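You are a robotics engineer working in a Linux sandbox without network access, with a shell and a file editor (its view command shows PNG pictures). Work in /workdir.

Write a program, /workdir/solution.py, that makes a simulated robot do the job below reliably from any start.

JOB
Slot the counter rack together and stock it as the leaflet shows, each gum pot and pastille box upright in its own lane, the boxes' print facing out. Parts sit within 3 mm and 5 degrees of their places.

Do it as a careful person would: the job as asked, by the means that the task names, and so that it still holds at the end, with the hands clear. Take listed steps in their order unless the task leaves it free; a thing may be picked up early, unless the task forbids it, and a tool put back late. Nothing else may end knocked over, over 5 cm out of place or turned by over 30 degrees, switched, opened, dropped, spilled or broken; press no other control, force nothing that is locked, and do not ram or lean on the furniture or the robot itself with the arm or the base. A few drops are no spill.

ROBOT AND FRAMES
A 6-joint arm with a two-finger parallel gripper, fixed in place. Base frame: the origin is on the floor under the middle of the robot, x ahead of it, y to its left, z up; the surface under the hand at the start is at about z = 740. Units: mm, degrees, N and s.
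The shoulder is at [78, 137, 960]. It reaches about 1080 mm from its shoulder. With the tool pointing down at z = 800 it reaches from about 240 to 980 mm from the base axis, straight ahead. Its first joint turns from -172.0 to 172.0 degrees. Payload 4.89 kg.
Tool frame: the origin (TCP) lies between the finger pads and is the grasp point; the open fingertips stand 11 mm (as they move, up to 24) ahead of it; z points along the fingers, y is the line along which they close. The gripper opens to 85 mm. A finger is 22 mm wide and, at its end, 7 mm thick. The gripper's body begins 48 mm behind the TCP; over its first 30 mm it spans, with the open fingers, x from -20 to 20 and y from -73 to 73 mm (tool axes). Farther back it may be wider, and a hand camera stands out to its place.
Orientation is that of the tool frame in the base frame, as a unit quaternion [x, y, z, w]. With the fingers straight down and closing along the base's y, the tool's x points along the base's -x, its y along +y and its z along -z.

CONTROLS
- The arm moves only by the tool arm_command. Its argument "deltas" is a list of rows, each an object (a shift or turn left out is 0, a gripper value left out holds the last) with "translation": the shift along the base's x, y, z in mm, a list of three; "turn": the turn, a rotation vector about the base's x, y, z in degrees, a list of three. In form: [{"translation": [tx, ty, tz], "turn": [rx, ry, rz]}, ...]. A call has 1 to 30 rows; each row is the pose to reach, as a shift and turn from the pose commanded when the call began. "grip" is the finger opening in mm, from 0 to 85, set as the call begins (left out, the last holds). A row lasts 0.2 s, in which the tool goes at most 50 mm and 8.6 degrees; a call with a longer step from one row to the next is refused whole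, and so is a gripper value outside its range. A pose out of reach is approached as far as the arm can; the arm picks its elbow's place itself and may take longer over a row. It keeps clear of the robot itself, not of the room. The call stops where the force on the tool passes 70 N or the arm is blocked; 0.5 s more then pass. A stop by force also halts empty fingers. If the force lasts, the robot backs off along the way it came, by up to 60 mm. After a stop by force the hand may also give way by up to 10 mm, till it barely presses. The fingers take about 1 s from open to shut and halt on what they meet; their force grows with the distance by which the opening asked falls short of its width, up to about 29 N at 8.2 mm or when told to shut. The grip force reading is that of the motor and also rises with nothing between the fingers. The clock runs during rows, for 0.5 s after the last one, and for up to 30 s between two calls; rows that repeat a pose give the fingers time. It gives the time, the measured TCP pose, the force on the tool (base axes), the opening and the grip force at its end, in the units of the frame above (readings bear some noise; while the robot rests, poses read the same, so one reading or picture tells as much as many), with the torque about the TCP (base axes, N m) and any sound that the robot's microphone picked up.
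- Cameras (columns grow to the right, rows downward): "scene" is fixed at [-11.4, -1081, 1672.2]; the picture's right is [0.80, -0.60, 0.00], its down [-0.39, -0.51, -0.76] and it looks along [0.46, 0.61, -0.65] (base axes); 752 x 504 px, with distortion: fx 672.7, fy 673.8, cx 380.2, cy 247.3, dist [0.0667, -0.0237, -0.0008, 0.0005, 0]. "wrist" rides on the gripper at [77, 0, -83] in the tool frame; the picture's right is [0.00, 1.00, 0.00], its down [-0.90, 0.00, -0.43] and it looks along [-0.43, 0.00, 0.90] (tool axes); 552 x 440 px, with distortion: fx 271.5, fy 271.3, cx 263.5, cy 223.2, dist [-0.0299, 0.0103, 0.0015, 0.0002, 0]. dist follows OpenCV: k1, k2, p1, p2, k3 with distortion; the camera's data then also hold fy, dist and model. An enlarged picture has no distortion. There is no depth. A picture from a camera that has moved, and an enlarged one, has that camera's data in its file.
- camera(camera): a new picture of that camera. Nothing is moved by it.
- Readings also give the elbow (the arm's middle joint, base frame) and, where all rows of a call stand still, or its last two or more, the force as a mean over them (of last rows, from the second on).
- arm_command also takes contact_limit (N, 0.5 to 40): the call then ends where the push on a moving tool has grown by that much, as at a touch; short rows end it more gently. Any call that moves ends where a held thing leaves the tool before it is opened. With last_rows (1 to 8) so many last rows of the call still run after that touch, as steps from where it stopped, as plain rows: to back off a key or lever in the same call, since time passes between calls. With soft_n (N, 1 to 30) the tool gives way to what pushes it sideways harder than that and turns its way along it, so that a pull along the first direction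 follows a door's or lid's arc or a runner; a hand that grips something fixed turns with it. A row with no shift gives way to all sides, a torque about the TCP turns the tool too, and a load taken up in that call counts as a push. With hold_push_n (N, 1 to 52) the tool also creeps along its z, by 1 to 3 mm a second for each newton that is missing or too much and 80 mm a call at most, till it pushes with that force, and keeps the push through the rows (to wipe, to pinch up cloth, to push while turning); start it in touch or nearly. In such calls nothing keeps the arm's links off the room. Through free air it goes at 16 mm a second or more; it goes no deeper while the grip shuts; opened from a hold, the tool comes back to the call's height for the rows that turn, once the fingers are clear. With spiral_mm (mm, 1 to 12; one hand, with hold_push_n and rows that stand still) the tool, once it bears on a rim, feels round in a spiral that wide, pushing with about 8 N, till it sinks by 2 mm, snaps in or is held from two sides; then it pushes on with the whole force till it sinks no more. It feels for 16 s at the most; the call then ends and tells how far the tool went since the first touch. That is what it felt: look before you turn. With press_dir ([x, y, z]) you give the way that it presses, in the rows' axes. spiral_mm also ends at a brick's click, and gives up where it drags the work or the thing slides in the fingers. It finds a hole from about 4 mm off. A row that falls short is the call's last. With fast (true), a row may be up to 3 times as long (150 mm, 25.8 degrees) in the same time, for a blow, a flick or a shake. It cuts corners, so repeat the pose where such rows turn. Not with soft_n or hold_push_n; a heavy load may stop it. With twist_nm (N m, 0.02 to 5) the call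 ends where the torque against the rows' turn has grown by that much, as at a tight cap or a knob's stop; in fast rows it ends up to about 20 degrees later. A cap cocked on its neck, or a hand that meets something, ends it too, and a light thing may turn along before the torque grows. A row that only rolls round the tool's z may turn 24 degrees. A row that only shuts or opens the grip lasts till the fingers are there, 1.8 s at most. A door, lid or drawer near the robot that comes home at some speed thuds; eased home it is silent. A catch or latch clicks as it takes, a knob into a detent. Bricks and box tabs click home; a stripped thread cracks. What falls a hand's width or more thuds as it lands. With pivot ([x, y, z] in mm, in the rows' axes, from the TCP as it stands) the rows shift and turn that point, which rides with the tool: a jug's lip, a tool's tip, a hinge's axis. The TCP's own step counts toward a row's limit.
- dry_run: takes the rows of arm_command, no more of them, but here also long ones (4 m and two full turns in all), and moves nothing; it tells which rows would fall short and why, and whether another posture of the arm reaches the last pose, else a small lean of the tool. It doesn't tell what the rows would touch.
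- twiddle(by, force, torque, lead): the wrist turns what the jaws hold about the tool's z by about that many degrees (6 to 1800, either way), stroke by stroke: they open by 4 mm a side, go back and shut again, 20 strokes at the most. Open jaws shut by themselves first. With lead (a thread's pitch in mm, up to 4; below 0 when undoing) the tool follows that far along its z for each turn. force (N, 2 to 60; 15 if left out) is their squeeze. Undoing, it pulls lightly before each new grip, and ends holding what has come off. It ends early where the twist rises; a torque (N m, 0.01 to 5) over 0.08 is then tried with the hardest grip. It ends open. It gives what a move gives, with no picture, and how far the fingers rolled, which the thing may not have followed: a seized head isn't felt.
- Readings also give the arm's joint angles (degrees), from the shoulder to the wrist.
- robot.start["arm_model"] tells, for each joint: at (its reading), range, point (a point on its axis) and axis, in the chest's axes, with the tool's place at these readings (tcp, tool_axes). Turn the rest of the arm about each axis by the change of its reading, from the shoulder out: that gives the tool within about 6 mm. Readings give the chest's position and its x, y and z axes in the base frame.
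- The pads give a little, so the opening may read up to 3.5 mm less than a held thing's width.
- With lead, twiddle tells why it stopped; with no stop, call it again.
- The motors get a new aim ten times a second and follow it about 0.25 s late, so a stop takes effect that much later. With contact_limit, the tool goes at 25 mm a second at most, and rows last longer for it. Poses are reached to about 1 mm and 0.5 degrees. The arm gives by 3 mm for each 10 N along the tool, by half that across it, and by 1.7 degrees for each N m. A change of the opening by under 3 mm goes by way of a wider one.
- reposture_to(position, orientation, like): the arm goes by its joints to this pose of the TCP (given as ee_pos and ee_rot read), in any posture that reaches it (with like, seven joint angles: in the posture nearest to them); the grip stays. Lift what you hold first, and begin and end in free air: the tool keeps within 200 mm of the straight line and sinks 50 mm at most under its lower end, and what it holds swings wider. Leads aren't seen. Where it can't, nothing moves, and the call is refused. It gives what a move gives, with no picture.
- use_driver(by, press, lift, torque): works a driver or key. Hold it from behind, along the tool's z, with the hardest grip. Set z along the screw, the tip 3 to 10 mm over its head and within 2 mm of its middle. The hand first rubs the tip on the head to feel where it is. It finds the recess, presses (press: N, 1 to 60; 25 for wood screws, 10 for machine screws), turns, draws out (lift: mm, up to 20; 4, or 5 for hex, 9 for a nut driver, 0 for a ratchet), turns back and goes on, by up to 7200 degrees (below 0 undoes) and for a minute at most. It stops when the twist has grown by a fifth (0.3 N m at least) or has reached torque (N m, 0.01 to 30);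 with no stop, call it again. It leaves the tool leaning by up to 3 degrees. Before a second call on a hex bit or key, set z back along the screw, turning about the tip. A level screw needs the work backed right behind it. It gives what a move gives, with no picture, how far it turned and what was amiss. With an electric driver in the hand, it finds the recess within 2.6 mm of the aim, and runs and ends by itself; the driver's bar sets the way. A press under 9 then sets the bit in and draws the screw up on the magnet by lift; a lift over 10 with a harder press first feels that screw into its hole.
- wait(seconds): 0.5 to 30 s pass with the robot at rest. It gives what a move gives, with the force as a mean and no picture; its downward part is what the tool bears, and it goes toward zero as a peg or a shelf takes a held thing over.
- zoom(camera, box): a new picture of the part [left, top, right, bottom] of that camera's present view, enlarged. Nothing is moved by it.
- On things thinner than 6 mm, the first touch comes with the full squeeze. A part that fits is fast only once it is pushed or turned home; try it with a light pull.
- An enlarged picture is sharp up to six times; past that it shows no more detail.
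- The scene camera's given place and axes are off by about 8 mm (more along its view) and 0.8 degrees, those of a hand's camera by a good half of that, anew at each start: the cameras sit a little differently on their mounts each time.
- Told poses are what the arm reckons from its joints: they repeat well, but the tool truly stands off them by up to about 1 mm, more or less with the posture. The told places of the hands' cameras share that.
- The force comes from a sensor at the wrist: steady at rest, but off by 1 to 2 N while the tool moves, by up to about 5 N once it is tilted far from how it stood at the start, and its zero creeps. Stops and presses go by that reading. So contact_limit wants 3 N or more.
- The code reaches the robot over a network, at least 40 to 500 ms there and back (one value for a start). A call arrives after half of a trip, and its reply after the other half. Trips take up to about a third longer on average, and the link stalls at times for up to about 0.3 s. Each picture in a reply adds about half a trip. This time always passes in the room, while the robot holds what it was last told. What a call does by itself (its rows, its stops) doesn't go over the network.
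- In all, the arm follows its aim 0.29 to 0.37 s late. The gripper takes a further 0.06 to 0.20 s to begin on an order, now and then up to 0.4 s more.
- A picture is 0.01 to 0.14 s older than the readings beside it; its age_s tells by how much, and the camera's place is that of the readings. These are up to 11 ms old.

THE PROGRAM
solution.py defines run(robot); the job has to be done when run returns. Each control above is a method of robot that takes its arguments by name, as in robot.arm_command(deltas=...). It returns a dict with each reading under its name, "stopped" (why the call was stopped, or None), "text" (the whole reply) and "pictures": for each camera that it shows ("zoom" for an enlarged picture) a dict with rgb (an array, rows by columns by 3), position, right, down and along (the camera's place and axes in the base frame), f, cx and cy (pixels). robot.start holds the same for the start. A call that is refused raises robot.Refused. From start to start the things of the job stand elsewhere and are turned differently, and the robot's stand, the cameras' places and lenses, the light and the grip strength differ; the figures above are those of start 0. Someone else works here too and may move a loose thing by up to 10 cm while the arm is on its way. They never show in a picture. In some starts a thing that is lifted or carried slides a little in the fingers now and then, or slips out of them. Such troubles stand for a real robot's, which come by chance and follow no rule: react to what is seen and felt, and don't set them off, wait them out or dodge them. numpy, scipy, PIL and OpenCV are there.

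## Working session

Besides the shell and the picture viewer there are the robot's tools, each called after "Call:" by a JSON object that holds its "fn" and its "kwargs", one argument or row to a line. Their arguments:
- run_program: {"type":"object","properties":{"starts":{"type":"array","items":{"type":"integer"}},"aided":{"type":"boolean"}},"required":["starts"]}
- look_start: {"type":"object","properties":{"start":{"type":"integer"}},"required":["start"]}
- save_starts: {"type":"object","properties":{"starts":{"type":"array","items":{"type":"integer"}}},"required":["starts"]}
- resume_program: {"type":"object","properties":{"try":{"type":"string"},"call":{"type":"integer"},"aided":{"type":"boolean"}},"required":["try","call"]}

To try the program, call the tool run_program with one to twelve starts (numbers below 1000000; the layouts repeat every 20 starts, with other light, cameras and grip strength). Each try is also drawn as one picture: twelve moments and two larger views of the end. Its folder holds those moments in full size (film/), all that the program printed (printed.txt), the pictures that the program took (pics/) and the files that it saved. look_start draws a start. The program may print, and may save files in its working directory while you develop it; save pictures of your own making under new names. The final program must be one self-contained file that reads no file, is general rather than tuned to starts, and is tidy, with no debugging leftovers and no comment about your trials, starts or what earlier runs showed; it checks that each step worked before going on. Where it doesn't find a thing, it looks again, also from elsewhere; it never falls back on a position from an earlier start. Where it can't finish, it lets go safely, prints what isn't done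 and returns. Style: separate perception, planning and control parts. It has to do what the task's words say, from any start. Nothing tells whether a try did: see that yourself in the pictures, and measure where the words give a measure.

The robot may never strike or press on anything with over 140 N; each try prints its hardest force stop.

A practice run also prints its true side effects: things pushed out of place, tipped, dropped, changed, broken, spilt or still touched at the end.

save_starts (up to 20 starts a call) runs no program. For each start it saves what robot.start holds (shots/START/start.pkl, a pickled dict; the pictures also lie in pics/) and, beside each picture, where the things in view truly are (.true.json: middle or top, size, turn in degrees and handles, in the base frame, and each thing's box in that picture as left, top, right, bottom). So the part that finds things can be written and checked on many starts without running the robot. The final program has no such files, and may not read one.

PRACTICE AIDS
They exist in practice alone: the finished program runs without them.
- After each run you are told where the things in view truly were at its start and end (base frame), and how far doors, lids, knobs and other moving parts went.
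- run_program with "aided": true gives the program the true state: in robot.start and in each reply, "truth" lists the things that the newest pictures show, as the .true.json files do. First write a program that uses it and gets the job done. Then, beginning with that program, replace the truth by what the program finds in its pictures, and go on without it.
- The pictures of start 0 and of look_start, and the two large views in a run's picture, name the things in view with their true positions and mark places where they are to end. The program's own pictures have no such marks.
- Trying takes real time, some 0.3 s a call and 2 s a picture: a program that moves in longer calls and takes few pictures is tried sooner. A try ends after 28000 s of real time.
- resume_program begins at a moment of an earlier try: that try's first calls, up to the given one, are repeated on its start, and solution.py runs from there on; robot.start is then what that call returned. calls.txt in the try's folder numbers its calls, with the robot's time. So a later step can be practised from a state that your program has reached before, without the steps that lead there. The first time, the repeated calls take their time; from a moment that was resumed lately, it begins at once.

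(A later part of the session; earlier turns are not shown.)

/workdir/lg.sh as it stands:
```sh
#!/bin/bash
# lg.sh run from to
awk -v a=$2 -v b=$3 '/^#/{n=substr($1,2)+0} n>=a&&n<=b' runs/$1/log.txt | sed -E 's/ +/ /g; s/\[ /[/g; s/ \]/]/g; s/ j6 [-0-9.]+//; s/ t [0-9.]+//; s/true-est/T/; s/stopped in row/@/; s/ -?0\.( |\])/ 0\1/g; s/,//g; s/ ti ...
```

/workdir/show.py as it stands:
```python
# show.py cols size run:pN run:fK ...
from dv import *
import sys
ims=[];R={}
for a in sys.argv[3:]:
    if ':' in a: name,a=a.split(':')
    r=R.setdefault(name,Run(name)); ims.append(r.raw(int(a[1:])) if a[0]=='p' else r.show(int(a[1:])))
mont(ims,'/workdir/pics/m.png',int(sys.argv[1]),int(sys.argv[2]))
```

Call:
{"fn": "run_program", "kwargs": {
  "starts": [103,105,106,108],
  "aided": true
}}

```text
start 103: the program ran to its end; ended at 2775 s after 1045 calls; force stops 0; side effects: none; picture: runs/037_start103/film.png
truly, at the start (base frame, mm): rack base middle [551.0, -124.0, 761.0], turned -84.0 degrees; side panel middle [565.0, 186.0, 795.0], turned 16.0 degrees; lane divider middle [586.0, 113.0, 778.0], turned 16.0 degrees; lane divider middle [575.0, 150.0, 778.0], turned 16.0 degrees; side panel middle [596.0, 77.0, 795.0], turned 16.0 degrees; price rail middle [490.0, -335.0, 762.0], turned 32.0 degrees; price rail middle [510.0, -367.0, 762.0], turned 32.0 degrees; header board middle [530.0, -400.0, 813.0], turned 32.0 degrees; gum pot middle [579.0, -567.0, 775.0], turned 59.0 degrees; gum pot middle [804.0, -174.0, 775.0], turned -48.0 degrees; gum pot middle [728.0, -501.0, 775.0], turned -130.0 degrees; pastille box middle [389.0, 191.0, 780.0], turned 82.0 degrees; pastille box middle [704.0, 26.0, 780.0], turned 49.0 degrees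; pastille box middle [724.0, 307.0, 780.0], turned 155.0 degrees; grooved stand middle [581.0, 132.0, 749.0], turned -74.0 degrees
truly, at the end (base frame, mm): rack base middle [551.0, -124.0, 761.0], turned -84.0 degrees; lane divider middle [570.0, 30.0, 742.0], turned 14.0 degrees; side panel middle [590.0, 96.0, 795.0], turned 13.0 degrees; price rail middle [554.0, -129.0, 797.0], turned -85.0 degrees; price rail middle [471.0, -132.0, 753.0], turned -84.0 degrees; header board middle [604.0, -119.0, 848.0], turned -84.0 degrees; gum pot middle [579.0, -567.0, 775.0], turned 59.0 degrees; gum pot middle [804.0, -174.0, 775.0], turned -48.0 degrees; gum pot middle [728.0, -501.0, 775.0], turned -130.0 degrees; pastille box middle [389.0, 191.0, 780.0], turned 82.0 degrees; pastille box middle [704.0, 27.0, 780.0], turned 48.0 degrees; pastille box middle [724.0, 307.0, 780.0], turned 155.0 degrees; grooved stand middle [510.0, -368.0, 749.0], turned -59.0 degrees; grooved stand middle [579.0, 148.0, 749.0], turned -77.0 degrees
#676 GAVE UP the white divider was not found
#899 GAVE UP there is no way to bring the teal side panel to its place
#1045 Not done: white divider, white divider, teal side panel, teal side panel, yellow rail, purple box, red box, orange box, blue pot, green pot, pink pot

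start 105: the program ran to its end; ended at 632 s after 269 calls; force stops 0; side effects: none; picture: runs/037_start105/film.png
truly, at the start (base frame, mm): rack base middle [606.0, -167.0, 761.0], turned 156.0 degrees; side panel middle [626.0, 132.0, 795.0], turned 1.0 degrees; lane divider middle [628.0, 56.0, 778.0], turned 1.0 degrees; lane divider middle [627.0, 94.0, 778.0], turned 1.0 degrees; side panel middle [628.0, 18.0, 795.0], turned 1.0 degrees; price rail middle [756.0, -336.0, 762.0], turned -7.0 degrees; price rail middle [751.0, -374.0, 762.0], turned -7.0 degrees; header board middle [746.0, -412.0, 813.0], turned -7.0 degrees; gum pot middle [870.0, -592.0, 775.0], turned 175.0 degrees; gum pot middle [478.0, -449.0, 775.0], turned -61.0 degrees; gum pot middle [849.0, -516.0, 775.0], turned 31.0 degrees; pastille box middle [840.0, -92.0, 780.0], turned 3.0 degrees; pastille box middle [773.0, 198.0, 780.0], turned -17.0 degrees; pastille box middle [861.0, 47.0, 780.0], turned 97.0 degrees; grooved stand middle [627.0, 75.0, 749.0], turned -89.0 degrees
truly, at the end (base frame, mm): rack base middle [606.0, -167.0, 761.0], turned 156.0 degrees; side panel middle [618.0, 29.0, 801.0], turned 7.0 degrees; lane divider middle [636.0, -181.0, 778.0], turned -114.0 degrees; lane divider middle [628.0, 132.0, 778.0], turned 1.0 degrees; side panel middle [629.0, 14.0, 795.0], turned 1.0 degrees; price rail middle [606.0, -169.0, 797.0], turned -24.0 degrees; price rail middle [628.0, -119.0, 772.0], turned -24.0 degrees; header board middle [536.0, -438.0, 742.0], turned -100.0 degrees; gum pot middle [870.0, -592.0, 775.0], turned 175.0 degrees; gum pot middle [392.0, -448.0, 775.0], turned -79.0 degrees; gum pot middle [849.0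, -516.0, 775.0], turned 31.0 degrees; pastille box middle [840.0, -92.0, 780.0], turned 3.0 degrees; pastille box middle [773.0, 198.0, 780.0], turned -17.0 degrees; pastille box middle [861.0, 47.0, 780.0], turned 97.0 degrees; grooved stand middle [627.0, 75.0, 749.0], turned -89.0 degrees; grooved stand middle [751.0, -374.0, 749.0], turned -97.0 degrees
#185 GAVE UP there is no way to bring the teal side panel to its place
#266 GAVE UP there is no way to bring the teal header to its place
#269 Not done: white divider, teal side panel, teal side panel, teal header, purple box, red box, orange box, blue pot, green pot, pink pot

start 106: the program ran to its end; ended at 837 s after 370 calls; force stops 0; side effects: none; picture: runs/037_start106/film.png
truly, at the start (base frame, mm): rack base middle [692.0, -329.0, 761.0], turned 82.0 degrees; side panel middle [419.0, -47.0, 795.0], turned 20.0 degrees; lane divider middle [444.0, -118.0, 778.0], turned 20.0 degrees; lane divider middle [432.0, -82.0, 778.0], turned 20.0 degrees; side panel middle [457.0, -154.0, 795.0], turned 20.0 degrees; price rail middle [619.0, -500.0, 762.0], turned 1.0 degrees; price rail middle [620.0, -538.0, 762.0], turned 1.0 degrees; header board middle [621.0, -576.0, 813.0], turned 1.0 degrees; gum pot middle [552.0, -720.0, 775.0], turned -64.0 degrees; gum pot middle [465.0, -598.0, 775.0], turned -97.0 degrees; gum pot middle [518.0, -388.0, 775.0], turned -94.0 degrees; pastille box middle [719.0, -134.0, 780.0], turned 130.0 degrees; pastille box middle [747.0, -43.0, 780.0], turned 19.0 degrees; pastille box middle [488.0, 53.0, 780.0], turned 174.0 degrees
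truly, at the end (base frame, mm): rack base middle [692.0, -329.0, 761.0], turned 82.0 degrees; side panel middle [706.0, -233.0, 795.0], turned 172.0 degrees; lane divider middle [687.0, -361.0, 778.0], turned 172.0 degrees; lane divider middle [432.0, -83.0, 778.0], turned 20.0 degrees; side panel middle [462.0, -153.0, 795.0], turned 20.0 degrees; price rail middle [690.0, -329.0, 797.0], turned -99.0 degrees; price rail middle [744.0, -337.0, 772.0], turned -98.0 degrees; header board middle [639.0, -322.0, 848.0], turned -99.0 degrees; gum pot middle [552.0, -720.0, 775.0], turned -64.0 degrees; gum pot middle [465.0, -598.0, 775.0], turned -97.0 degrees; gum pot middle [518.0, -388.0, 775.0], turned -94.0 degrees; pastille box middle [719.0, -134.0, 780.0], turned 130.0 degrees; pastille box middle [747.0, -43.0, 780.0], turned 19.0 degrees; pastille box middle [488.0, 53.0, 780.0], turned 174.0 degrees; leaflet middle [936.0, -392.0, 873.0], turned -85.0 degrees; grooved stand middle [620.0, -538.0, 749.0], turned -89.0 degrees
#370 Not done: white divider, teal side panel, purple box, red box, orange box, blue pot, green pot, pink pot

start 108: the program ran to its end; ended at 816 s after 374 calls; force stops 0; side effects: none; picture: runs/037_start108/film.png
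truly, at the start (base frame, mm): rack base middle [650.0, -131.0, 761.0], turned -174.0 degrees; side panel middle [597.0, 122.0, 795.0], turned -6.0 degrees; lane divider middle [589.0, 47.0, 778.0], turned -6.0 degrees; lane divider middle [593.0, 85.0, 778.0], turned -6.0 degrees; side panel middle [585.0, 9.0, 795.0], turned -6.0 degrees; price rail middle [715.0, -282.0, 762.0], turned -6.0 degrees; price rail middle [711.0, -319.0, 762.0], turned -6.0 degrees; header board middle [707.0, -357.0, 813.0], turned -6.0 degrees; gum pot middle [442.0, -542.0, 775.0], turned -115.0 degrees; gum pot middle [640.0, -663.0, 775.0], turned -49.0 degrees; gum pot middle [447.0, -434.0, 775.0], turned 88.0 degrees; pastille box middle [421.0, 179.0, 780.0], turned 157.0 degrees; pastille box middle [776.0, 121.0, 780.0], turned -145.0 degrees; pastille box middle [704.0, 204.0, 780.0], turned -121.0 degrees
truly, at the end (base frame, mm): rack base middle [650.0, -132.0, 761.0], turned -174.0 degrees; side panel middle [553.0, -143.0, 795.0], turned -84.0 degrees; lane divider middle [683.0, -129.0, 779.0], turned -84.0 degrees; lane divider middle [593.0, 83.0, 778.0], turned -6.0 degrees; side panel middle [419.0, -292.0, 787.0], turned -39.0 degrees; price rail middle [650.0, -133.0, 797.0], turned 6.0 degrees; price rail middle [644.0, -79.0, 772.0], turned 6.0 degrees; header board middle [656.0, -185.0, 848.0], turned 6.0 degrees; gum pot middle [640.0, -663.0, 775.0], turned -49.0 degrees; pastille box middle [421.0, 179.0, 780.0], turned 157.0 degrees; pastille box middle [776.0, 121.0, 780.0], turned -145.0 degrees; pastille box middle [704.0, 204.0, 780.0], turned -121.0 degrees; leaflet middle [954.0, -163.0, 873.0], turned -92.0 degrees; grooved stand middle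 [591.0, 64.0, 749.0], turned -96.0 degrees; grooved stand middle [712.0, -334.0, 749.0], turned -89.0 degrees
#374 Not done: white divider, teal side panel, purple box, red box, orange box, blue pot, green pot, pink pot
```

```bash
cd /workdir && for s in 103 105 106 108; do echo == $s; awk '/^#/{n=$1} /MOVE|TROUBLE|>> push|>> tip_up|>> set_down|GAVE|test drop|tumbled_fit|TUMBLE/{print n, substr($0,1,150)}' runs/037_start$s/log.txt | sed 's/array//; s/  */ /g' | head -90; done
```

```text
== 103
#16 = MOVE white divider tilt 0>0 base lean 0>0 w5 [586. 112. 778.] [548. -92. 747.]
#26 NOTE test drop
#37 = tumbled_fit (([575.22, 149.72, 760.1 ]), 1, 'e0.45 c0.64')
#37 TUMBLE true-est [ -0.2 0.5 -12.6] yaw -0.2 tilt 0/0.6
#44 = tumbled_fit (([645.14, -80.27, 753.61]), 91, 'e0.17 c0.73')
#44 TUMBLE true-est [124.6 7.4 -10. ] yaw -17.3 tilt 46/90.9
#51 = tumbled_fit (([ 590.93, -400.77, 874.88]), 94, 'e0.48 c0.77')
#51 TUMBLE true-est [-97.4 -80.3 387.7] yaw -1.0 tilt 46/94.3
#61 = tumbled_fit (([720.54, 269.61, 821.6 ]), 163, 'e0.23 c0.92')
#61 TUMBLE true-est [131.3 105. 65. ] yaw 28.1 tilt 0/163.2
#71 = tumbled_fit (([571.99, 9.55, 800.84]), 174, 'e0.39 c0.80')
#71 TUMBLE true-est [0.6 7.7 8.3] yaw 10.0 tilt 46/174.1
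#78 = tumbled_fit (([ 295.97, -347.01, 817.71]), 89, 'e0.37 c1.00')
#78 TUMBLE true-est [ -79.3 -214.1 371.2] yaw -2.8 tilt 46/89.0
#88 = tumbled_fit (([569.11, 1.72, 744. ]), 29, 'e0.45 c0.74')
#88 TUMBLE true-est [ 0.1 7.6 -4.5] yaw 12.3 tilt 46/29.1
#95 = tumbled_fit (([502.18, 215.96, 783.08]), 50, 'e0.37 c0.96')
#95 TUMBLE true-est [ 39.8 48.4 -106.4] yaw 20.6 tilt 0/50.1
#102 = tumbled_fit (([ 941.95, -397.39, 847.49]), 101, 'e0.30 c0.88')
#102 TUMBLE true-est [-276.6 -399.3 260.3] yaw 10.9 tilt 46/101.0
#112 = tumbled_fit (([575.44, 149.79, 759.09]), 1, 'e0.46 c0.63')
#112 TUMBLE true-est [ -0.3 0.5 -11.6] yaw -0.0 tilt 0/0.5
#119 = tumbled_fit (([594.25, -26.96, 758.48]), 66, 'e0.23 c0.59')
#119 TUMBLE true-est [31.8 12.7 11.1] yaw 36.7 tilt 46/66.0
#126 = tumbled_fit (([ 436.18, -210.57, 825.46]), 117, 'e0.43 c0.98')
#126 TUMBLE true-est [ 172.2 -83.4 -227.6] yaw -35.6 tilt 46/116.6
#136 = tumbled_fit (([756.3 , 353.17, 852.34]), 89, 'e0.47 c0.88')
#136 TUMBLE true-est [ 28.1 -196.5 -231.1] yaw 13.2 tilt 0/89.1
#143 = tumbled_fit (([ 569.53, -373.21, 891.12]), 113, 'e0.59 c0.87')
#143 TUMBLE true-est [-52.2 367.6 153.8] yaw 38.4 tilt 46/112.5
#143 = MOVE white divider tilt 113>90 panel stand lean 26>4 w5 [ 596. -363. 879.] [615. 121. 813.]
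#155 = tumbled_fit (([ 554.62, -381.92, 748.58]), 3, 'e0.37 c0.02')
#155 TUMBLE true-est [-223.5 -335.9 -32.4] yaw -21.5 tilt 46/3.0
#162 = tumbled_fit (([ 468.66, -279.91, 816.76]), 104, 'e0.48 c0.79')
#162 TUMBLE true-est [ 131. 23.3 -323.8] yaw 31.9 tilt 46/104.3
#169 = tumbled_fit (([ 495.37, -423.14, 812.63]), 86, 'e0.33 c0.36')
#169 TUMBLE true-est [ 27.5 352.4 -314. ] yaw 6.3 tilt 46/85.7
#180 = tumbled_fit (([ 158.04, -310.06, 832.08]), 131, 'e0.56 c1.00')
#180 TUMBLE true-est [-365.8 -209.5 295.7] yaw -29.6 tilt 46/131.3
#187 = tumbled_fit (([ 928.54, -391.43, 853.5 ]), 107, 'e0.60 c0.88')
#187 TUMBLE true-est [269.4 448. 152.7] yaw 11.2 tilt 46/107.3
#197 = tumbled_fit (([ 352.94, -317.35, 806.91]), 89, 'e0.37 c1.00')
#197 TUMBLE true-est [ -69.6 243.4 -345.8] yaw -15.8 tilt 46/89.1
#204 = tumbled_fit (([ 311.67, -191.98, 814.64]), 98, 'e0.36 c1.00')
#204 TUMBLE true-est [ 126.6 -166.6 -296.9] yaw 37.0 tilt 46/97.8
#211 = tumbled_fit (([569.11, 17.99, 740.68]), 10, 'e0.39 c0.89')
#211 TUMBLE true-est [ 1.2 6.9 -9.1] yaw 12.9 tilt 46/10.2
#221 = tumbled_fit (([ 213.55, -456.07, 801.86]), 156, 'e0.45 c1.00')
#221 TUMBLE true-est [-446.2 -341.6 -231.6] yaw 6.1 tilt 46/156.0
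#228 = tumbled_fit (([575.05, 149.99, 758.57]), 1, 'e0.46 c0.62')
#228 TUMBLE true-est [ -0.1 0.3 -11.1] yaw -0.3 tilt 0/0.8
#228 PRINT TROUBLE take things were moved
#238 = tumbled_fit (([ 557.8 , -384.1 , 868.08]), 179, 'e0.93 c0.77')
#238 TUMBLE true-est [ 224.7 -338.3 71.4] yaw -22.1 tilt 46/179.1
#245 = tumbled_fit (([ 540.26, -400.32, 883.65]), 111, 'e0.50 c0.64')
#245 TUMBLE true-est [-18.8 309.4 280.8] yaw -42.8 tilt 46/111.1
#252 = tumbled_fit (([ 484.37, -440.38, 805.65]), 90, 'e0.29 c0.71')
#252 TUMBLE true-est [ -9.6 -381.1 -307.4] yaw -12.7 tilt 46/89.6
#263 = tumbled_fit (([ 158.45, -317.1 , 817.56]), 116, 'e0.73 c0.99')
#263 TUMBLE true-est [-287.9 -310.8 296.8] yaw -28.5 tilt 46/116.2
#263 = MOVE white divider tilt 116>90 panel stand lean 32>9 w5 [ 158. -290. 806.] [615. 121. 813.]
#271 PRINT TROUBLE take the white divider could not be taken up
#281 = tumbled_fit (([ 164.39, -327.24, 826.48]), 116, 'e0.62 c1.00')
#281 TUMBLE true-est [ -87.2 -530.6 -57.1] yaw -23.2 tilt 46/115.7
#288 = tumbled_fit (([ 198.22, -517.43, 760.07]), 19, 'e0.51 c1.00')
#288 TUMBLE true-est [-573.5 310.2 -85.3] yaw 18.6 tilt 46/19.0
#299 = tumbled_fit (([ 143.25, -331.18, 825.42]), 99, 'e0.62 c1.00')
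#299 TUMBLE true-est [-101.7 -257.7 452.5] yaw 5.9 tilt 46/99.0
#306 = tumbled_fit (([ 609.36, -357.71, 869.26]), 73, 'e0.56 c0.96')
#306 TUMBLE true-est [ -3.3 355. -204.3] yaw 42.3 tilt 46/73.2
#316 = tumbled_fit (([ 352.87, -318.79, 807.27]), 85, 'e0.33 c1.00')
#316 TUMBLE true-est [ -38.1 184.9 -389.5] yaw 37.3 tilt 46/85.2
#323 = tumbled_fit (([ 304.79, -179.4 , 816.17]), 105, 'e0.38 c1.00')
#323 TUMBLE true-est [ 136.8 126.9 -310.7] yaw -42.8 tilt 46/105.4
#333 = tumbled_fit (([ 496.9 , -423.91, 803.81]), 87, 'e0.35 c0.40')
#333 TUMBLE true-est [ 12.5 349.3 -318.2] yaw 7.0 tilt 46/86.8
#340 = tumbled_fit (([ 551.77, -383.37, 811.13]), 36, 'e0.51 c0.11')
#340 TUMBLE true-est [229. 330.1 38.6] yaw -24.9 tilt 46/35.6
#347 = tumbled_fit (([569.81, 148.06, 741.92]), 25, 'e0.51 c0.67')
#347 TUMBLE true-est [20.3 0.7 -0.2] yaw -0.1 tilt 0/25.2
#357 = tumbled_fit (([ 183.1 , -308.77, 848.17]), 114, 'e0.59 c1.00')
#357 TUMBLE true-est [-133.5 -476.5 -174.7] yaw -15.1 tilt 46/114.3
#364 = tumbled_fit (([ 213.92, -456.56, 804.81]), 83, 'e0.61 c1.00')
#364 TUMBLE true-est [ 102.1 -355.3 -499.5] yaw -15.7 tilt 46/83.5
#364 = MOVE white divider tilt 83>90 panel stand lean 14>7 w5 [ 215. -487. 806.] [603. 118. 813.]
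#372 PRINT TROUBLE take the white divider could not be taken up
#382 = tumbled_fit (([ 218.97, -455.81, 802.3 ]), 83, 'e0.45 c1.00')
#382 TUMBLE true-est [ 91.7 -356.4 -496. ] yaw -20.1 tilt 46/83.4
#389 = tumbled_fit (([ 214.24, -455.84, 803.67]), 83, 'e0.58 c1.00')
#389 TUMBLE true-est [ 107.8 -357. -495.8] yaw -16.4 tilt 46/83.2
== 105
#18 = MOVE white divider tilt 0>0 base lean 0>0 w5 [627. 57. 778.] [ 636. -180. 748.]
#28 NOTE test drop
#39 = tumbled_fit (([611.5 , -45.41, 742.52]), 68, 'e0.98 c0.97')
#39 TUMBLE true-est [ 0.1 -0.1 -0.8] yaw -0.1 tilt 67/67.5
#39 >> push
#55 = tumbled_fit (([676.38, -66.92, 742.34]), 90, 'e0.95 c0.99')
#55 TUMBLE true-est [ 0.2 0.5 -0.4] yaw -0.4 tilt 90/89.7
#55 = MOVE white divider tilt 90>90 panel stand lean 38>52 w61 [680. -37. 743.] [646. 57. 813.]
#82 = tumbled_fit (([645.59, 57.35, 813.04]), 90, 'e0.91 c0.89')
#82 TUMBLE true-est [-0. -0.8 0.1] yaw 9.9 tilt 90/90.0
#82 = MOVE white divider tilt 90>0 panel stand lean 38>52 w5 [615. 57. 813.] [608. 56. 748.]
#109 = tumbled_fit (([607.59, 56. , 748.42]), 0, 'e0.93 c0.79')
#109 TUMBLE true-est [ 0.5 -0.9 -0.9] yaw -0.0 tilt 0/0.2
#109 = MOVE white divider tilt 0>0 base lean 0>0 w5 [608. 56. 779.] [ 636. -180. 748.]
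#132 = MOVE teal side panel tilt 0>0 base lean 0>0 w5 [626. 132. 795.] [ 517. -127. 748.]
#142 NOTE test drop
#153 = tumbled_fit (([623.01, 46.84, 759.08]), 21, 'e0.90 c0.95')
#153 TUMBLE true-est [ 0.5 -0.7 0.4] yaw -0.1 tilt 21/21.3
#153 >> push
#168 = tumbled_fit (([615.07, 51.1 , 759.46]), 27, 'e0.82 c0.92')
#168 TUMBLE true-est [ 0.3 -1. 0.1] yaw -0.1 tilt 27/27.0
#168 = MOVE white divider tilt 0>0 panel stand lean 0>0 w5 [627. 95. 779.] [626. 133. 748.]
#185 PRINT GAVE UP there is no way to bring the teal side panel to its place
#185 = MOVE yellow rail tilt 0>0 base lean 0>0 w5 [ 755. -335. 762.] [ 606. -168. 783.]
#208 = MOVE yellow rail tilt 0>0 rail stand lean 30>30 w5 [ 751. -373. 762.] [ 756. -336. 748.]
#222 = MOVE yellow rail tilt 0>0 base lean 0>0 w5 [ 756. -336. 762.] [ 628. -118. 758.]
#245 = MOVE teal header tilt 0>0 base lean 0>0 w5 [ 747. -411. 813.] [ 585. -215. 783.]
#255 NOTE test drop
#266 = tumbled_fit (([ 600.3 , -448.77, 742.37]), 90, 'e0.96 c0.83')
#266 TUMBLE true-est [-1.1 0.4 0.2] yaw 0.5 tilt 90/90.0
#266 PRINT GAVE UP there is no way to bring the teal header to its place
== 106
#18 = MOVE white divider tilt 0>0 base lean 0>0 w5 [ 444. -118. 778.] [ 687. -362. 747.]
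#28 NOTE test drop
#39 = tumbled_fit (([ 388.62, -283.36, 742.76]), 90, 'e0.94 c0.98')
#39 TUMBLE true-est [-0. 0.5 -0.1] yaw -0.2 tilt 90/90.5
#39 = MOVE white divider tilt 90>90 panel stand lean 45>45 w61 [ 389. -253. 743.] [ 428. -124. 813.]
#68 PRINT TROUBLE press_home the white divider slipped out of the fingers
#78 = tumbled_fit (([493.47, -67.86, 757.51]), 90, 'e0.92 c0.95')
#78 TUMBLE true-est [0.1 0.4 0.2] yaw 0.2 tilt 90/89.9
#78 = MOVE white divider tilt 90>90 panel stand lean 52>51 w61 [503. -97. 757.] [ 462. -111. 813.]
#106 = tumbled_fit (([ 462.87, -115.67, 812.79]), 90, 'e0.91 c0.77')
#106 TUMBLE true-est [0.2 0.2 0.2] yaw -0.3 tilt 90/90.0
#106 = MOVE white divider tilt 90>0 panel stand lean 38>52 w5 [ 434. -126. 813.] [ 426. -125. 748.]
#134 = tumbled_fit (([ 425.94, -125.22, 747.62]), 0, 'e0.90 c0.49')
#134 TUMBLE true-est [ 0.1 0.1 -0.1] yaw 0.4 tilt 0/0.1
#134 = MOVE white divider tilt 0>0 base lean 0>0 w5 [ 426. -125. 778.] [ 687. -362. 747.]
#157 = MOVE teal side panel tilt 0>0 base lean 0>0 w5 [419. -47. 795.] [ 707. -233. 747.]
#167 NOTE test drop
#178 = tumbled_fit (([427.54, -62.29, 757.89]), 0, 'e0.83 c0.89')
#178 TUMBLE true-est [0.5 0.1 0.1] yaw 0.0 tilt 0/0.1
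#178 = MOVE teal side panel tilt 0>0 panel stand lean 0>0 w5 [428. -62. 805.] [419. -47. 748.]
#194 = MOVE teal side panel tilt 0>0 base lean 0>0 w5 [423. -45. 795.] [ 707. -233. 747.]
#218 = MOVE yellow rail tilt 0>0 base lean 0>0 w5 [ 618. -500. 762.] [ 690. -328. 782.]
#244 = MOVE teal header tilt 0>0 panel stand lean 0>0 w5 [ 620. -576. 813.] [ 449. -117. 748.]
#261 = MOVE yellow rail tilt 0>0 base lean 0>0 w5 [ 620. -538. 762.] [ 744. -337. 758.]
#284 = MOVE teal header tilt 0>0 base lean 0>0 w5 [ 449. -117. 813.] [ 640. -321. 783.]
#294 NOTE test drop
#305 = tumbled_fit (([ 667.94, -167.82, 917.1 ]), 166, 'e0.04 c0.22')
#305 TUMBLE true-est [109. -4.3 15.6] yaw -16.0 tilt 43/166.4
#312 = tumbled_fit (([ 655. , -225.94, 866.73]), 60, 'e0.28 c0.35')
#312 TUMBLE true-est [-43.7 8.7 6.8] yaw -13.5 tilt 43/60.1
#319 = tumbled_fit (([ 614.8 , -231.49, 816.17]), 43, 'e0.85 c0.61')
#319 TUMBLE true-est [-0.4 -0.2 0.5] yaw 0.6 tilt 43/42.8
#319 = MOVE teal header tilt 43>0 rail stand lean 20>23 w5 [ 575. -250. 862.] [ 620. -538. 748.]
#345 = tumbled_fit (([ 620.11, -538.37, 747.59]), 0, 'e0.73 c0.31')
#345 TUMBLE true-est [-0.7 0.6 0.4] yaw 0.5 tilt 0/0.1
#345 = MOVE teal header tilt 0>0 base lean 0>0 w5 [ 620. -538. 813.] [ 640. -321. 783.]
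== 108
#16 = MOVE white divider tilt 0>0 base lean 0>0 w5 [588. 46. 778.] [ 683. -128. 747.]
#26 NOTE test drop
#37 = tumbled_fit (([586.38, 35.45, 758.97]), 28, 'e0.82 c0.94')
#37 TUMBLE true-est [-0.8 0.6 -0.2] yaw 0.0 tilt 27/27.8
#37 = MOVE teal side panel tilt 0>0 None lean 0>0 w5 [585. 9. 795.] [ 420. -292. 740.]
#54 = MOVE white divider tilt 28>0 panel stand lean 28>0 w5 [585. 21. 786.] [585. 9. 748.]
#66 = tumbled_fit (([586.17, 35.29, 758.6 ]), 21, 'e0.94 c0.94')
#66 TUMBLE true-est [ 0. 0.7 -0.3] yaw 0.1 tilt 21/21.3
#66 PRINT TROUBLE take things were moved
#66 = MOVE white divider tilt 21>0 panel stand lean 21>0 w5 [585. 24. 787.] [585. 9. 748.]
#92 = tumbled_fit (([584.71, 7.52, 747.98]), 0, 'e0.91 c0.89')
#92 TUMBLE true-est [ 0.2 1.3 -0.5] yaw 0.6 tilt 0/0.4
#92 = MOVE white divider tilt 0>0 base lean 0>0 w5 [585. 8. 778.] [ 683. -128. 747.]
#115 = MOVE teal side panel tilt 0>0 base lean 0>0 w5 [597. 122. 795.] [ 553. -141. 747.]
#125 NOTE test drop
#136 = tumbled_fit (([612.13, 41.33, 755.17]), 36, 'e0.93 c0.97')
#136 TUMBLE true-est [-0.4 1. 0.5] yaw 0.6 tilt 36/36.1
#136 = MOVE teal side panel tilt 36>0 panel stand lean 36>0 w5 [615. 69. 793.] [585. 8. 748.]
#162 = tumbled_fit (([586.46, 6.72, 748.03]), 0, 'e0.85 c0.88')
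#162 TUMBLE true-est [-0.5 1. -0. ] yaw -0.2 tilt 0/0.3
#162 = MOVE teal side panel tilt 0>0 base lean 0>0 w5 [586. 7. 795.] [ 553. -141. 747.]
#201 = MOVE yellow rail tilt 0>0 base lean 0>0 w5 [ 713. -283. 762.] [ 650. -134. 783.]
#224 = MOVE yellow rail tilt 0>0 rail stand lean 30>30 w5 [ 711. -320. 762.] [ 735. -284. 748.]
#238 = MOVE yellow rail tilt 0>0 base lean 0>0 w5 [ 735. -285. 762.] [644. -80. 757.]
#278 = MOVE teal header tilt 0>0 base lean 0>0 w5 [ 706. -358. 812.] [ 655. -185. 782.]
#288 NOTE test drop
#299 = tumbled_fit (([ 737.13, -264.11, 741.55]), 47, 'e0.98 c0.78')
#299 TUMBLE true-est [0.4 0.2 1.3] yaw -0.2 tilt 46/46.5
#299 = MOVE teal header tilt 47>0 rail stand lean 1>46 w18 [ 734. -217. 787.] [ 707. -359. 747.]
#303 PRINT TROUBLE take things were moved
#303 = MOVE teal header tilt 47>0 rail stand lean 1>46 w18 [ 734. -217. 787.] [ 712. -296. 748.]
#309 >> tip_up teal header
#330 = tumbled_fit (([ 713.01, -297.33, 747.44]), 0, 'e0.67 c0.45')
#330 TUMBLE true-est [-0.1 1. 0.6] yaw 0.6 tilt 0/0.3
#330 = MOVE teal header tilt 0>0 base lean 0>0 w5 [ 713. -297. 812.] [ 655. -185. 782.]
```

```bash
cd /workdir; ./lg.sh 037_start103 26 72 130 | grep -v "^    " | head -70; cat src/c_tumble.py
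```

```text
#26 arm 10 [581.6 43.8 969.4] F [0.2 1.0 0.0] w 4.8 19.6 
NOTE test drop
#27 arm 1 {'grip': 24.8} [581.7 43.9 969.5] F [0.2 0.8 0.5] w 24.8 0.0 mean force: [0.16 0.88 0.27]; heard: thud
>> find white divider
#28 arm 7 {'grip': 85.0} [591.2 36.0 1080.0] F [0.4 0.0 0.0] w 85.2 0.1 
#29 zoom wrist [0 0 552 440]
#30 zoom scene [0 0 752 504]
#31 arm 12 {'grip': 85.0} [578.6 156.8 974.9] F [0.6 -0.1 0.6] w 85.2 0.0 
#32 zoom wrist [162 114 356 297]
#33 arm 13 {'grip': 85.0} [540.8 111.6 975.1] F [0.6 0.1 -0.1] w 85.2 0.1 
#34 zoom wrist [165 113 362 299]
#35 arm 13 {'grip': 85.0} [578.3 68.1 975.3] F [0.5 0.0 0.4] w 85.2 0.1 
#36 zoom wrist [165 114 360 297]
#37 zoom scene [271 94 401 224]
 = tumbled_fit (array([575.22 149.72 760.1]) 1 'e0.45 c0.64')
 TUMBLE T [-0.2 0.5 -12.6] yaw -0.2
#38 arm 25 {'grip': 85.0} [557.5 -48.0 975.0] F [0.6 0.4 0.3] w 85.2 0.0 
#39 zoom wrist [167 115 360 296]
#40 arm 12 {'grip': 85.0} [505.9 -74.8 974.5] F [0.9 0.1 0.5] w 85.2 0.2 
#41 zoom wrist [173 120 357 293]
#42 arm 13 {'grip': 85.0} [523.7 -130.0 974.9] F [0.4 0.3 0.4] w 85.2 0.1 
#43 zoom wrist [182 128 353 288]
#44 zoom scene [281 167 411 297]
 = tumbled_fit (array([645.14 -80.27 753.61]) 91 'e0.17 c0.73')
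 TUMBLE T [124.6 7.4 -10.] yaw -17.3 tilt 46/90.9
#45 arm 26 {'grip': 85.0} [566.3 -340.7 975.3] F [0.1 0.2 0.2] w 85.2 0.0 
#46 zoom wrist [191 134 344 279]
#47 arm 13 {'grip': 85.0} [508.3 -340.7 975.1] F [0.6 -0.2 0.4] w 85.2 0.0 
#48 zoom wrist [179 134 333 279]
#49 arm 13 {'grip': 85.0} [498.2 -398.1 974.6] F [0.6 0.2 0.4] w 85.2 0.0 
#50 zoom wrist [173 125 342 286]
#51 zoom scene [321 290 451 420]
 = tumbled_fit (array([590.93 -400.77 874.88]) 94 'e0.48 c0.77')
 TUMBLE T [-97.4 -80.3 387.7] yaw -1.0 tilt 46/94.3
#52 arm 11 {'grip': 85.0} [549.6 -103.9 1080.2] F [0.2 -0.1 0.2] w 85.2 0.0 
#53 zoom wrist [0 0 552 440]
#54 zoom scene [0 0 752 504]
#55 arm 23 {'grip': 85.0} [707.9 351.2 975.2] F [0.2 -0.6 0.4] w 85.2 0.0 
#56 zoom wrist [173 109 352 280]
#57 arm 13 {'grip': 85.0} [683.8 309.6 975.0] F [0.6 0.0 0.5] w 85.2 0.1 
#58 zoom wrist [166 113 352 290]
#59 arm 13 {'grip': 85.0} [729.7 274.6 975.0] F [0.0 -0.3 0.7] w 85.2 0.0 
#60 zoom wrist [165 112 355 292]
#61 zoom scene [299 25 429 155]
 = tumbled_fit (array([720.54 269.61 821.6]) 163 'e0.23 c0.92')
 TUMBLE T [131.3 105. 65.] yaw 28.1 tilt 0/163.2
#62 arm 21 {'grip': 85.0} [590.8 114.3 1080.2] F [0.5 0.2 0.5] w 85.2 0.2 
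#63 zoom wrist [0 0 552 440]
#64 zoom scene [0 0 752 504]
#65 arm 7 {'grip': 85.0} [582.6 44.2 974.5] F [0.4 -0.2 0.7] w 85.2 0.1 
#66 zoom wrist [167 113 357 294]
#67 arm 13 {'grip': 85.0} [537.5 8.6 974.6] F [0.6 -0.5 0.7] w 85.2 0.1 
#68 zoom wrist [170 112 357 290]
#69 arm 13 {'grip': 85.0} [563.7 -42.1 975.2] F [0.2 0.3 0.6] w 85.2 0.1 
#70 zoom wrist [175 118 354 287]
#71 zoom scene [283 135 413 265]
 = tumbled_fit (array([571.99 9.55 800.84]) 174 'e0.39 c0.80')
 TUMBLE T [0.6 7.7 8.3] yaw 10.0 tilt 46/174.1
#72 arm 29 {'grip': 85.0} [404.1 -323.6 974.9] F [0.1 -0.1 0.2] w 85.2 0.1 


def whiteness(view, scale, backed):
    """How well pixels match white plastic: pale, and brighter than the table or in front of a coloured thing."""
    pale = np.clip(view.mask("white") * 4, 0, 1)
    level = np.log(cv2.GaussianBlur(view.rgb.mean(2), (0, 0), 0.8) + 0.05)
    around = cv2.GaussianBlur(level * pale, (0, 0), 10 * scale) / (cv2.GaussianBlur(pale, (0, 0), 10 * scale) + 1e-3)
    table = np.median(np.r_[level[pale > 0.5], 0])
    return pale * np.clip(0.15 + (level - around) / 0.15 + np.maximum(level - table - 0.12, 0) / 0.3 + backed, 0, 1)


def evidence(view, thing, others):
    """For each pixel, how much it speaks for (positive) or against (negative) the thing being seen there."""
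    def square(mm):
        return np.ones((2 * int(mm * scale) + 3,) * 2)

    scale = view.scale(view.on_level(view.size / 2, TABLE_Z + 20))
    twins = view.paint(view.blank(), np.r_[view.hand, triangles_of(t for t in others if t.colour == thing.colour)], 1)
    if thing.colour == "white":
        alike = whiteness(view, scale, cv2.erode(view.paint(view.blank(), triangles_of(others), 1), square(1.5)))
    else:
        colour, print_size = ("glossy teal", 16) if thing.kind == "header" else (DISTINCT.get(thing.colour, thing.colour), 4)
        alike = cv2.morphologyEx(np.minimum(2 * view.mask(colour), 1), cv2.MORPH_CLOSE, square(print_size))
    return np.float32((1.8 * alike - 0.8) * (1 - cv2.dilate(twins, square(1))))


def glimpses(view, thing, others):
    """Places of the patches that might be a part lying any way, each with its share of the part's size."""
    sides = np.sort(thing.shape.high - thing.shape.low)
    patches = cv2.medianBlur(np.uint8(evidence(view, thing, others) > 0.7), 3)
    count, labels, boxes, middles = cv2.connectedComponentsWithStats(cv2.dilate(patches, np.ones((5, 5))))
    areas, found = np.bincount(labels.ravel(), patches.ravel(), count), []
    for area, box, middle in zip(areas[1:], boxes[1:], middles[1:]):
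        place = view.on_level(middle, TABLE_Z + 25)
        scale = view.scale(place)
        share = area / scale ** 2 / (sides[1] * sides[2])
        if 0.06 < share < 3 and 0.25 < (box[2:4].max() - 4) / scale / sides[2] < 1.7:
            found.append((min(share, 0.5), place))
    return found


def looseness(shape):
    """The shifts and turns along a shape's axes that move its far corners by a millimetre."""
    return np.r_[1, 1, 1, np.degrees(1 / np.linalg.norm((shape.high - shape.middle) * (1 - np.eye(3)), axis=1))]


def silhouette_poses(views, thing, others, upright):
    """Poses near a thing's rough place, upright or turned any way, at which it covers the most evidence.

    Many guesses climb on ever sharper pictures, and the worst of them are dropped after each round.
    """
    shape, random, count = thing.shape, np.random.default_rng(0), 400 if upright else 1300
    hull = ConvexHull(shape.vertices - shape.middle)
    corners = hull.points[hull.vertices]
    images = [evidence(view, thing, others) for view in views]
    depths = [view.depths(triangles_of(others)) for view in views]

    def judged(turns, centres):
        lowest = (turns[:, 2] @ corners.T).min(1)
        centres = np.c_[np.clip(centres, thing.centre - 70, thing.centre + 70)[:, :2],
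                        np.clip(centres[:, 2] + lowest, TABLE_Z, TABLE_Z + 110) - lowest]
        placed, merits = points @ turns.transpose(0, 2, 1) + centres[:, None], 0.0
        for view, image, depth in zip(views, blurred, depths):
            columns, rows = np.int32(np.clip(view.project(placed) + 0.5, 0, view.size - 1)).transpose(2, 0, 1)
            facing = np.abs((unit(view.eye - centres)[:, None] @ turns)[:, 0] @ normals.T)
            in_front = (placed - view.eye) @ view.pose[:3, 2] < depth[rows, columns] + 4
            merits = merits + (np.where(in_front, image[rows, columns], -0.1) * facing).sum(1)
        return turns, centres, merits

    free = np.array([not upright, not upright, True])
    turns = Rotation.from_quat(random.normal(size=(count, 4)) * np.r_[free, 1]).as_matrix()
    centres = thing.centre + random.normal(0, 18, (count, 3))
    for blur in (9.0, 5.0, 3.0, 1.5):
        points, normals = scatter(hull.points[hull.simplices], 60 * count // len(turns))
        sizes = [0.5 * blur * view.scale(thing.centre) for view in views]
        blurred = [cv2.GaussianBlur(cv2.dilate(image, np.ones((2 * int(size / 2) + 1,) * 2)), (0, 0), size)
                   for image, size in zip(images, sizes)]
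        turns, centres, merits = judged(turns, centres)
        for _ in range(25):
            steps = random.normal(0, blur, (len(turns), 6)) * random.uniform(0.1, 1, (len(turns), 1)) * looseness(shape)
            tried = judged(turns @ Rotation.from_rotvec(2 * steps[:, 3:] * free, degrees=True).as_matrix(), centres + steps[:, :3])
            better = tried[2] > merits
            turns[better], centres[better], merits[better] = (values[better] for values in tried)
        best = np.argsort(-merits)[:len(turns) // 3]
        turns, centres = turns[best], centres[best]
    poses = []
    for rotation, centre in zip(turns, centres):
        pose = shift(*centre)
        pose[:3, :3] = rotation
        if all(cKDTree(apply(other, corners)).query(apply(pose, corners))[0].max() > 6 for other in poses):
            poses.append(pose)
    return [pose @ shift(*-shape.middle) for pose in poses]


def print_agreement(views, thing, pose, others):
    """Positive where the print on a box or pot shows that a pose has it the right way up, else negative."""
    shape, agreement = thing.shape, 0.0
    heights = np.linspace(8, 2 * shape.middle[2] - 8, 60)
    printed = sum((low < heights) & (heights < high) for low, high in PRINT_BANDS[thing.kind])
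    foot = shape.points[:, 2] == shape.low[2]
    for view in views:
        facing = (shape.first * unit(apply(inverse(pose), view.eye) - shape.points)).sum(1) > 0.15
        for point in shape.points[foot & facing]:
            line = apply(pose, point * (1, 1, 0) + heights[:, None] * (0, 0, 1))
            shown = view.shows(line, triangles_of(others))
            if shown.mean() > 0.6:
                ink = view.colours(line[shown]).min(1)
                ink = np.maximum(ink - np.median(ink), 0)
                agreement += (ink - ink.mean()) @ (printed - printed[::-1])[shown]
    return agreement


def notch_agreement(views, thing, pose, others):
    """Positive where the notches of a rail or header board show that a pose has it the right way up, else negative."""
    agreement = 0.0
    for view, x, (sign, z) in product(views, SLOT_XS, ((1, 4), (-1, thing.shape.high[2] - 4))):
        face = 2.5 * np.sign(apply(inverse(pose), view.eye)[1])
        points = apply(pose, [(x + step, face, z) for step in (-9, 0, 9)])
        if view.shows(points, triangles_of(others)).all():
            left, middle, right = np.log(view.colours(points) + 0.1)
            contrast = min(np.linalg.norm(middle - left), np.linalg.norm(middle - right))
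            agreement += sign * (min(contrast, 0.4) - 0.15)
    return agreement


def tumbled_fit(views, scene, thing, others):
    """Fits a part that may lie any way near its rough place, from hand camera views and a scene view."""
    middle = shift(*thing.shape.middle)

    def fitted(pose, doubt):
        found = fit(views, thing, pose, doubt * looseness(thing.shape), others, pose @ middle)
        twin = any(np.linalg.norm((found.pose @ middle)[:3, 3] - t.centre) < 10 for t in others if t.kind == thing.kind)
        return Fit(pose) if twin else found

    def likeliest(candidates):
        return max(candidates, key=lambda f: f.edges + f.cover / 3)

    flips = [middle @ turn(*axis) @ inverse(middle) for axis in np.r_[[(0, 0, 0)], 180 * np.eye(3)]]
    standing, *_ = silhouette_poses(views + [scene], thing, others, upright=True)
    fits = [fitted(shift(z=TABLE_Z + level - standing[2, 3]) @ standing, 2) for level in (0, SLOT_FLOOR, LOW_TIER, HIGH_TIER)]
    fits += [fitted(pose @ flip, 2) for pose in silhouette_poses(views + [scene], thing, others, upright=False)[:3]
             for flip in flips[:4 if thing.kind in UPRIGHTS else 2 if thing.kind in CROSSPIECES else 1]]
    fits += [fitted(pose, np.array([8, 1, 0.5, 1, 0.5, 1])) for pose in thing.likely
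             if np.linalg.norm((pose @ middle)[:3, 3] - thing.centre) < 80]
    best = likeliest([fitted(f.pose, 1.5) for f in sorted(fits, key=lambda f: -f.edges)[:3]])
    for lean in (15, -15, 30, -30, 10, -10):
        if best.edges < 0.8 and thing.kind != "pot":
            best = likeliest([best, fitted(fitted(best.pose @ middle @ turn(x=lean) @ inverse(middle), 2).pose, 1.5)])
    if thing.kind == "box":
        poses = [levelled(best.pose @ middle @ turn(z=roll)) @ inverse(middle) for roll in (0, 90)]
        best = likeliest([best] + [fitted(fitted(shift(z=-height_of(thing.shape, p)) @ p, 3).pose, 1.5) for p in poses])
    for pose in (bedded(thing.shape, best.pose, t) for t in others if t.kind.endswith("stand")):
        # A groove hides the end of a plate, and its mouth looks like that end.
        if pose is not None and thing.kind not in STOCK and fitted(pose, 0.8).edges > best.edges - 0.12:
            best = fitted(pose, 0.8)
    agreement = print_agreement if thing.kind in STOCK else notch_agreement
    upside_down = thing.kind not in UPRIGHTS and agreement(views + [scene], thing, best.pose, others) < 0
    best = fitted(best.pose @ flips[1] if upside_down else best.pose, 0.8)
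    if thing.kind == "pot":
        best.pose = best.pose @ turn(z=np.degrees(np.arctan2(best.pose[2, 1], best.pose[2, 0])))
    return best


def plausible(found, thing, others):
    """Whether a fit of a fallen part shows enough of it, and has it resting on something."""
    least = {"box": (0.62, 0.6), "pot": (0.36, 0.65), "header": (0.42, 0.12), "divider": (0.58, 0.25)}
    edges, cover = least.get(thing.kind, (0.5, 0.45))
    outside = apply(found.pose, np.r_[thing.shape.points, thing.shape.skin])
    gap = cKDTree(np.concatenate([t.surface for t in others])).query(outside)[0].min()
    height = height_of(thing.shape, found.pose)
    return found.edges > edges and found.cover > cover and height > -4 and min(gap, height) < 4
```

```bash
cd /workdir && python3 show.py 3 520 037_start103:p29 p66 p68 p70 p260 p361
```

```text
(no output)
```

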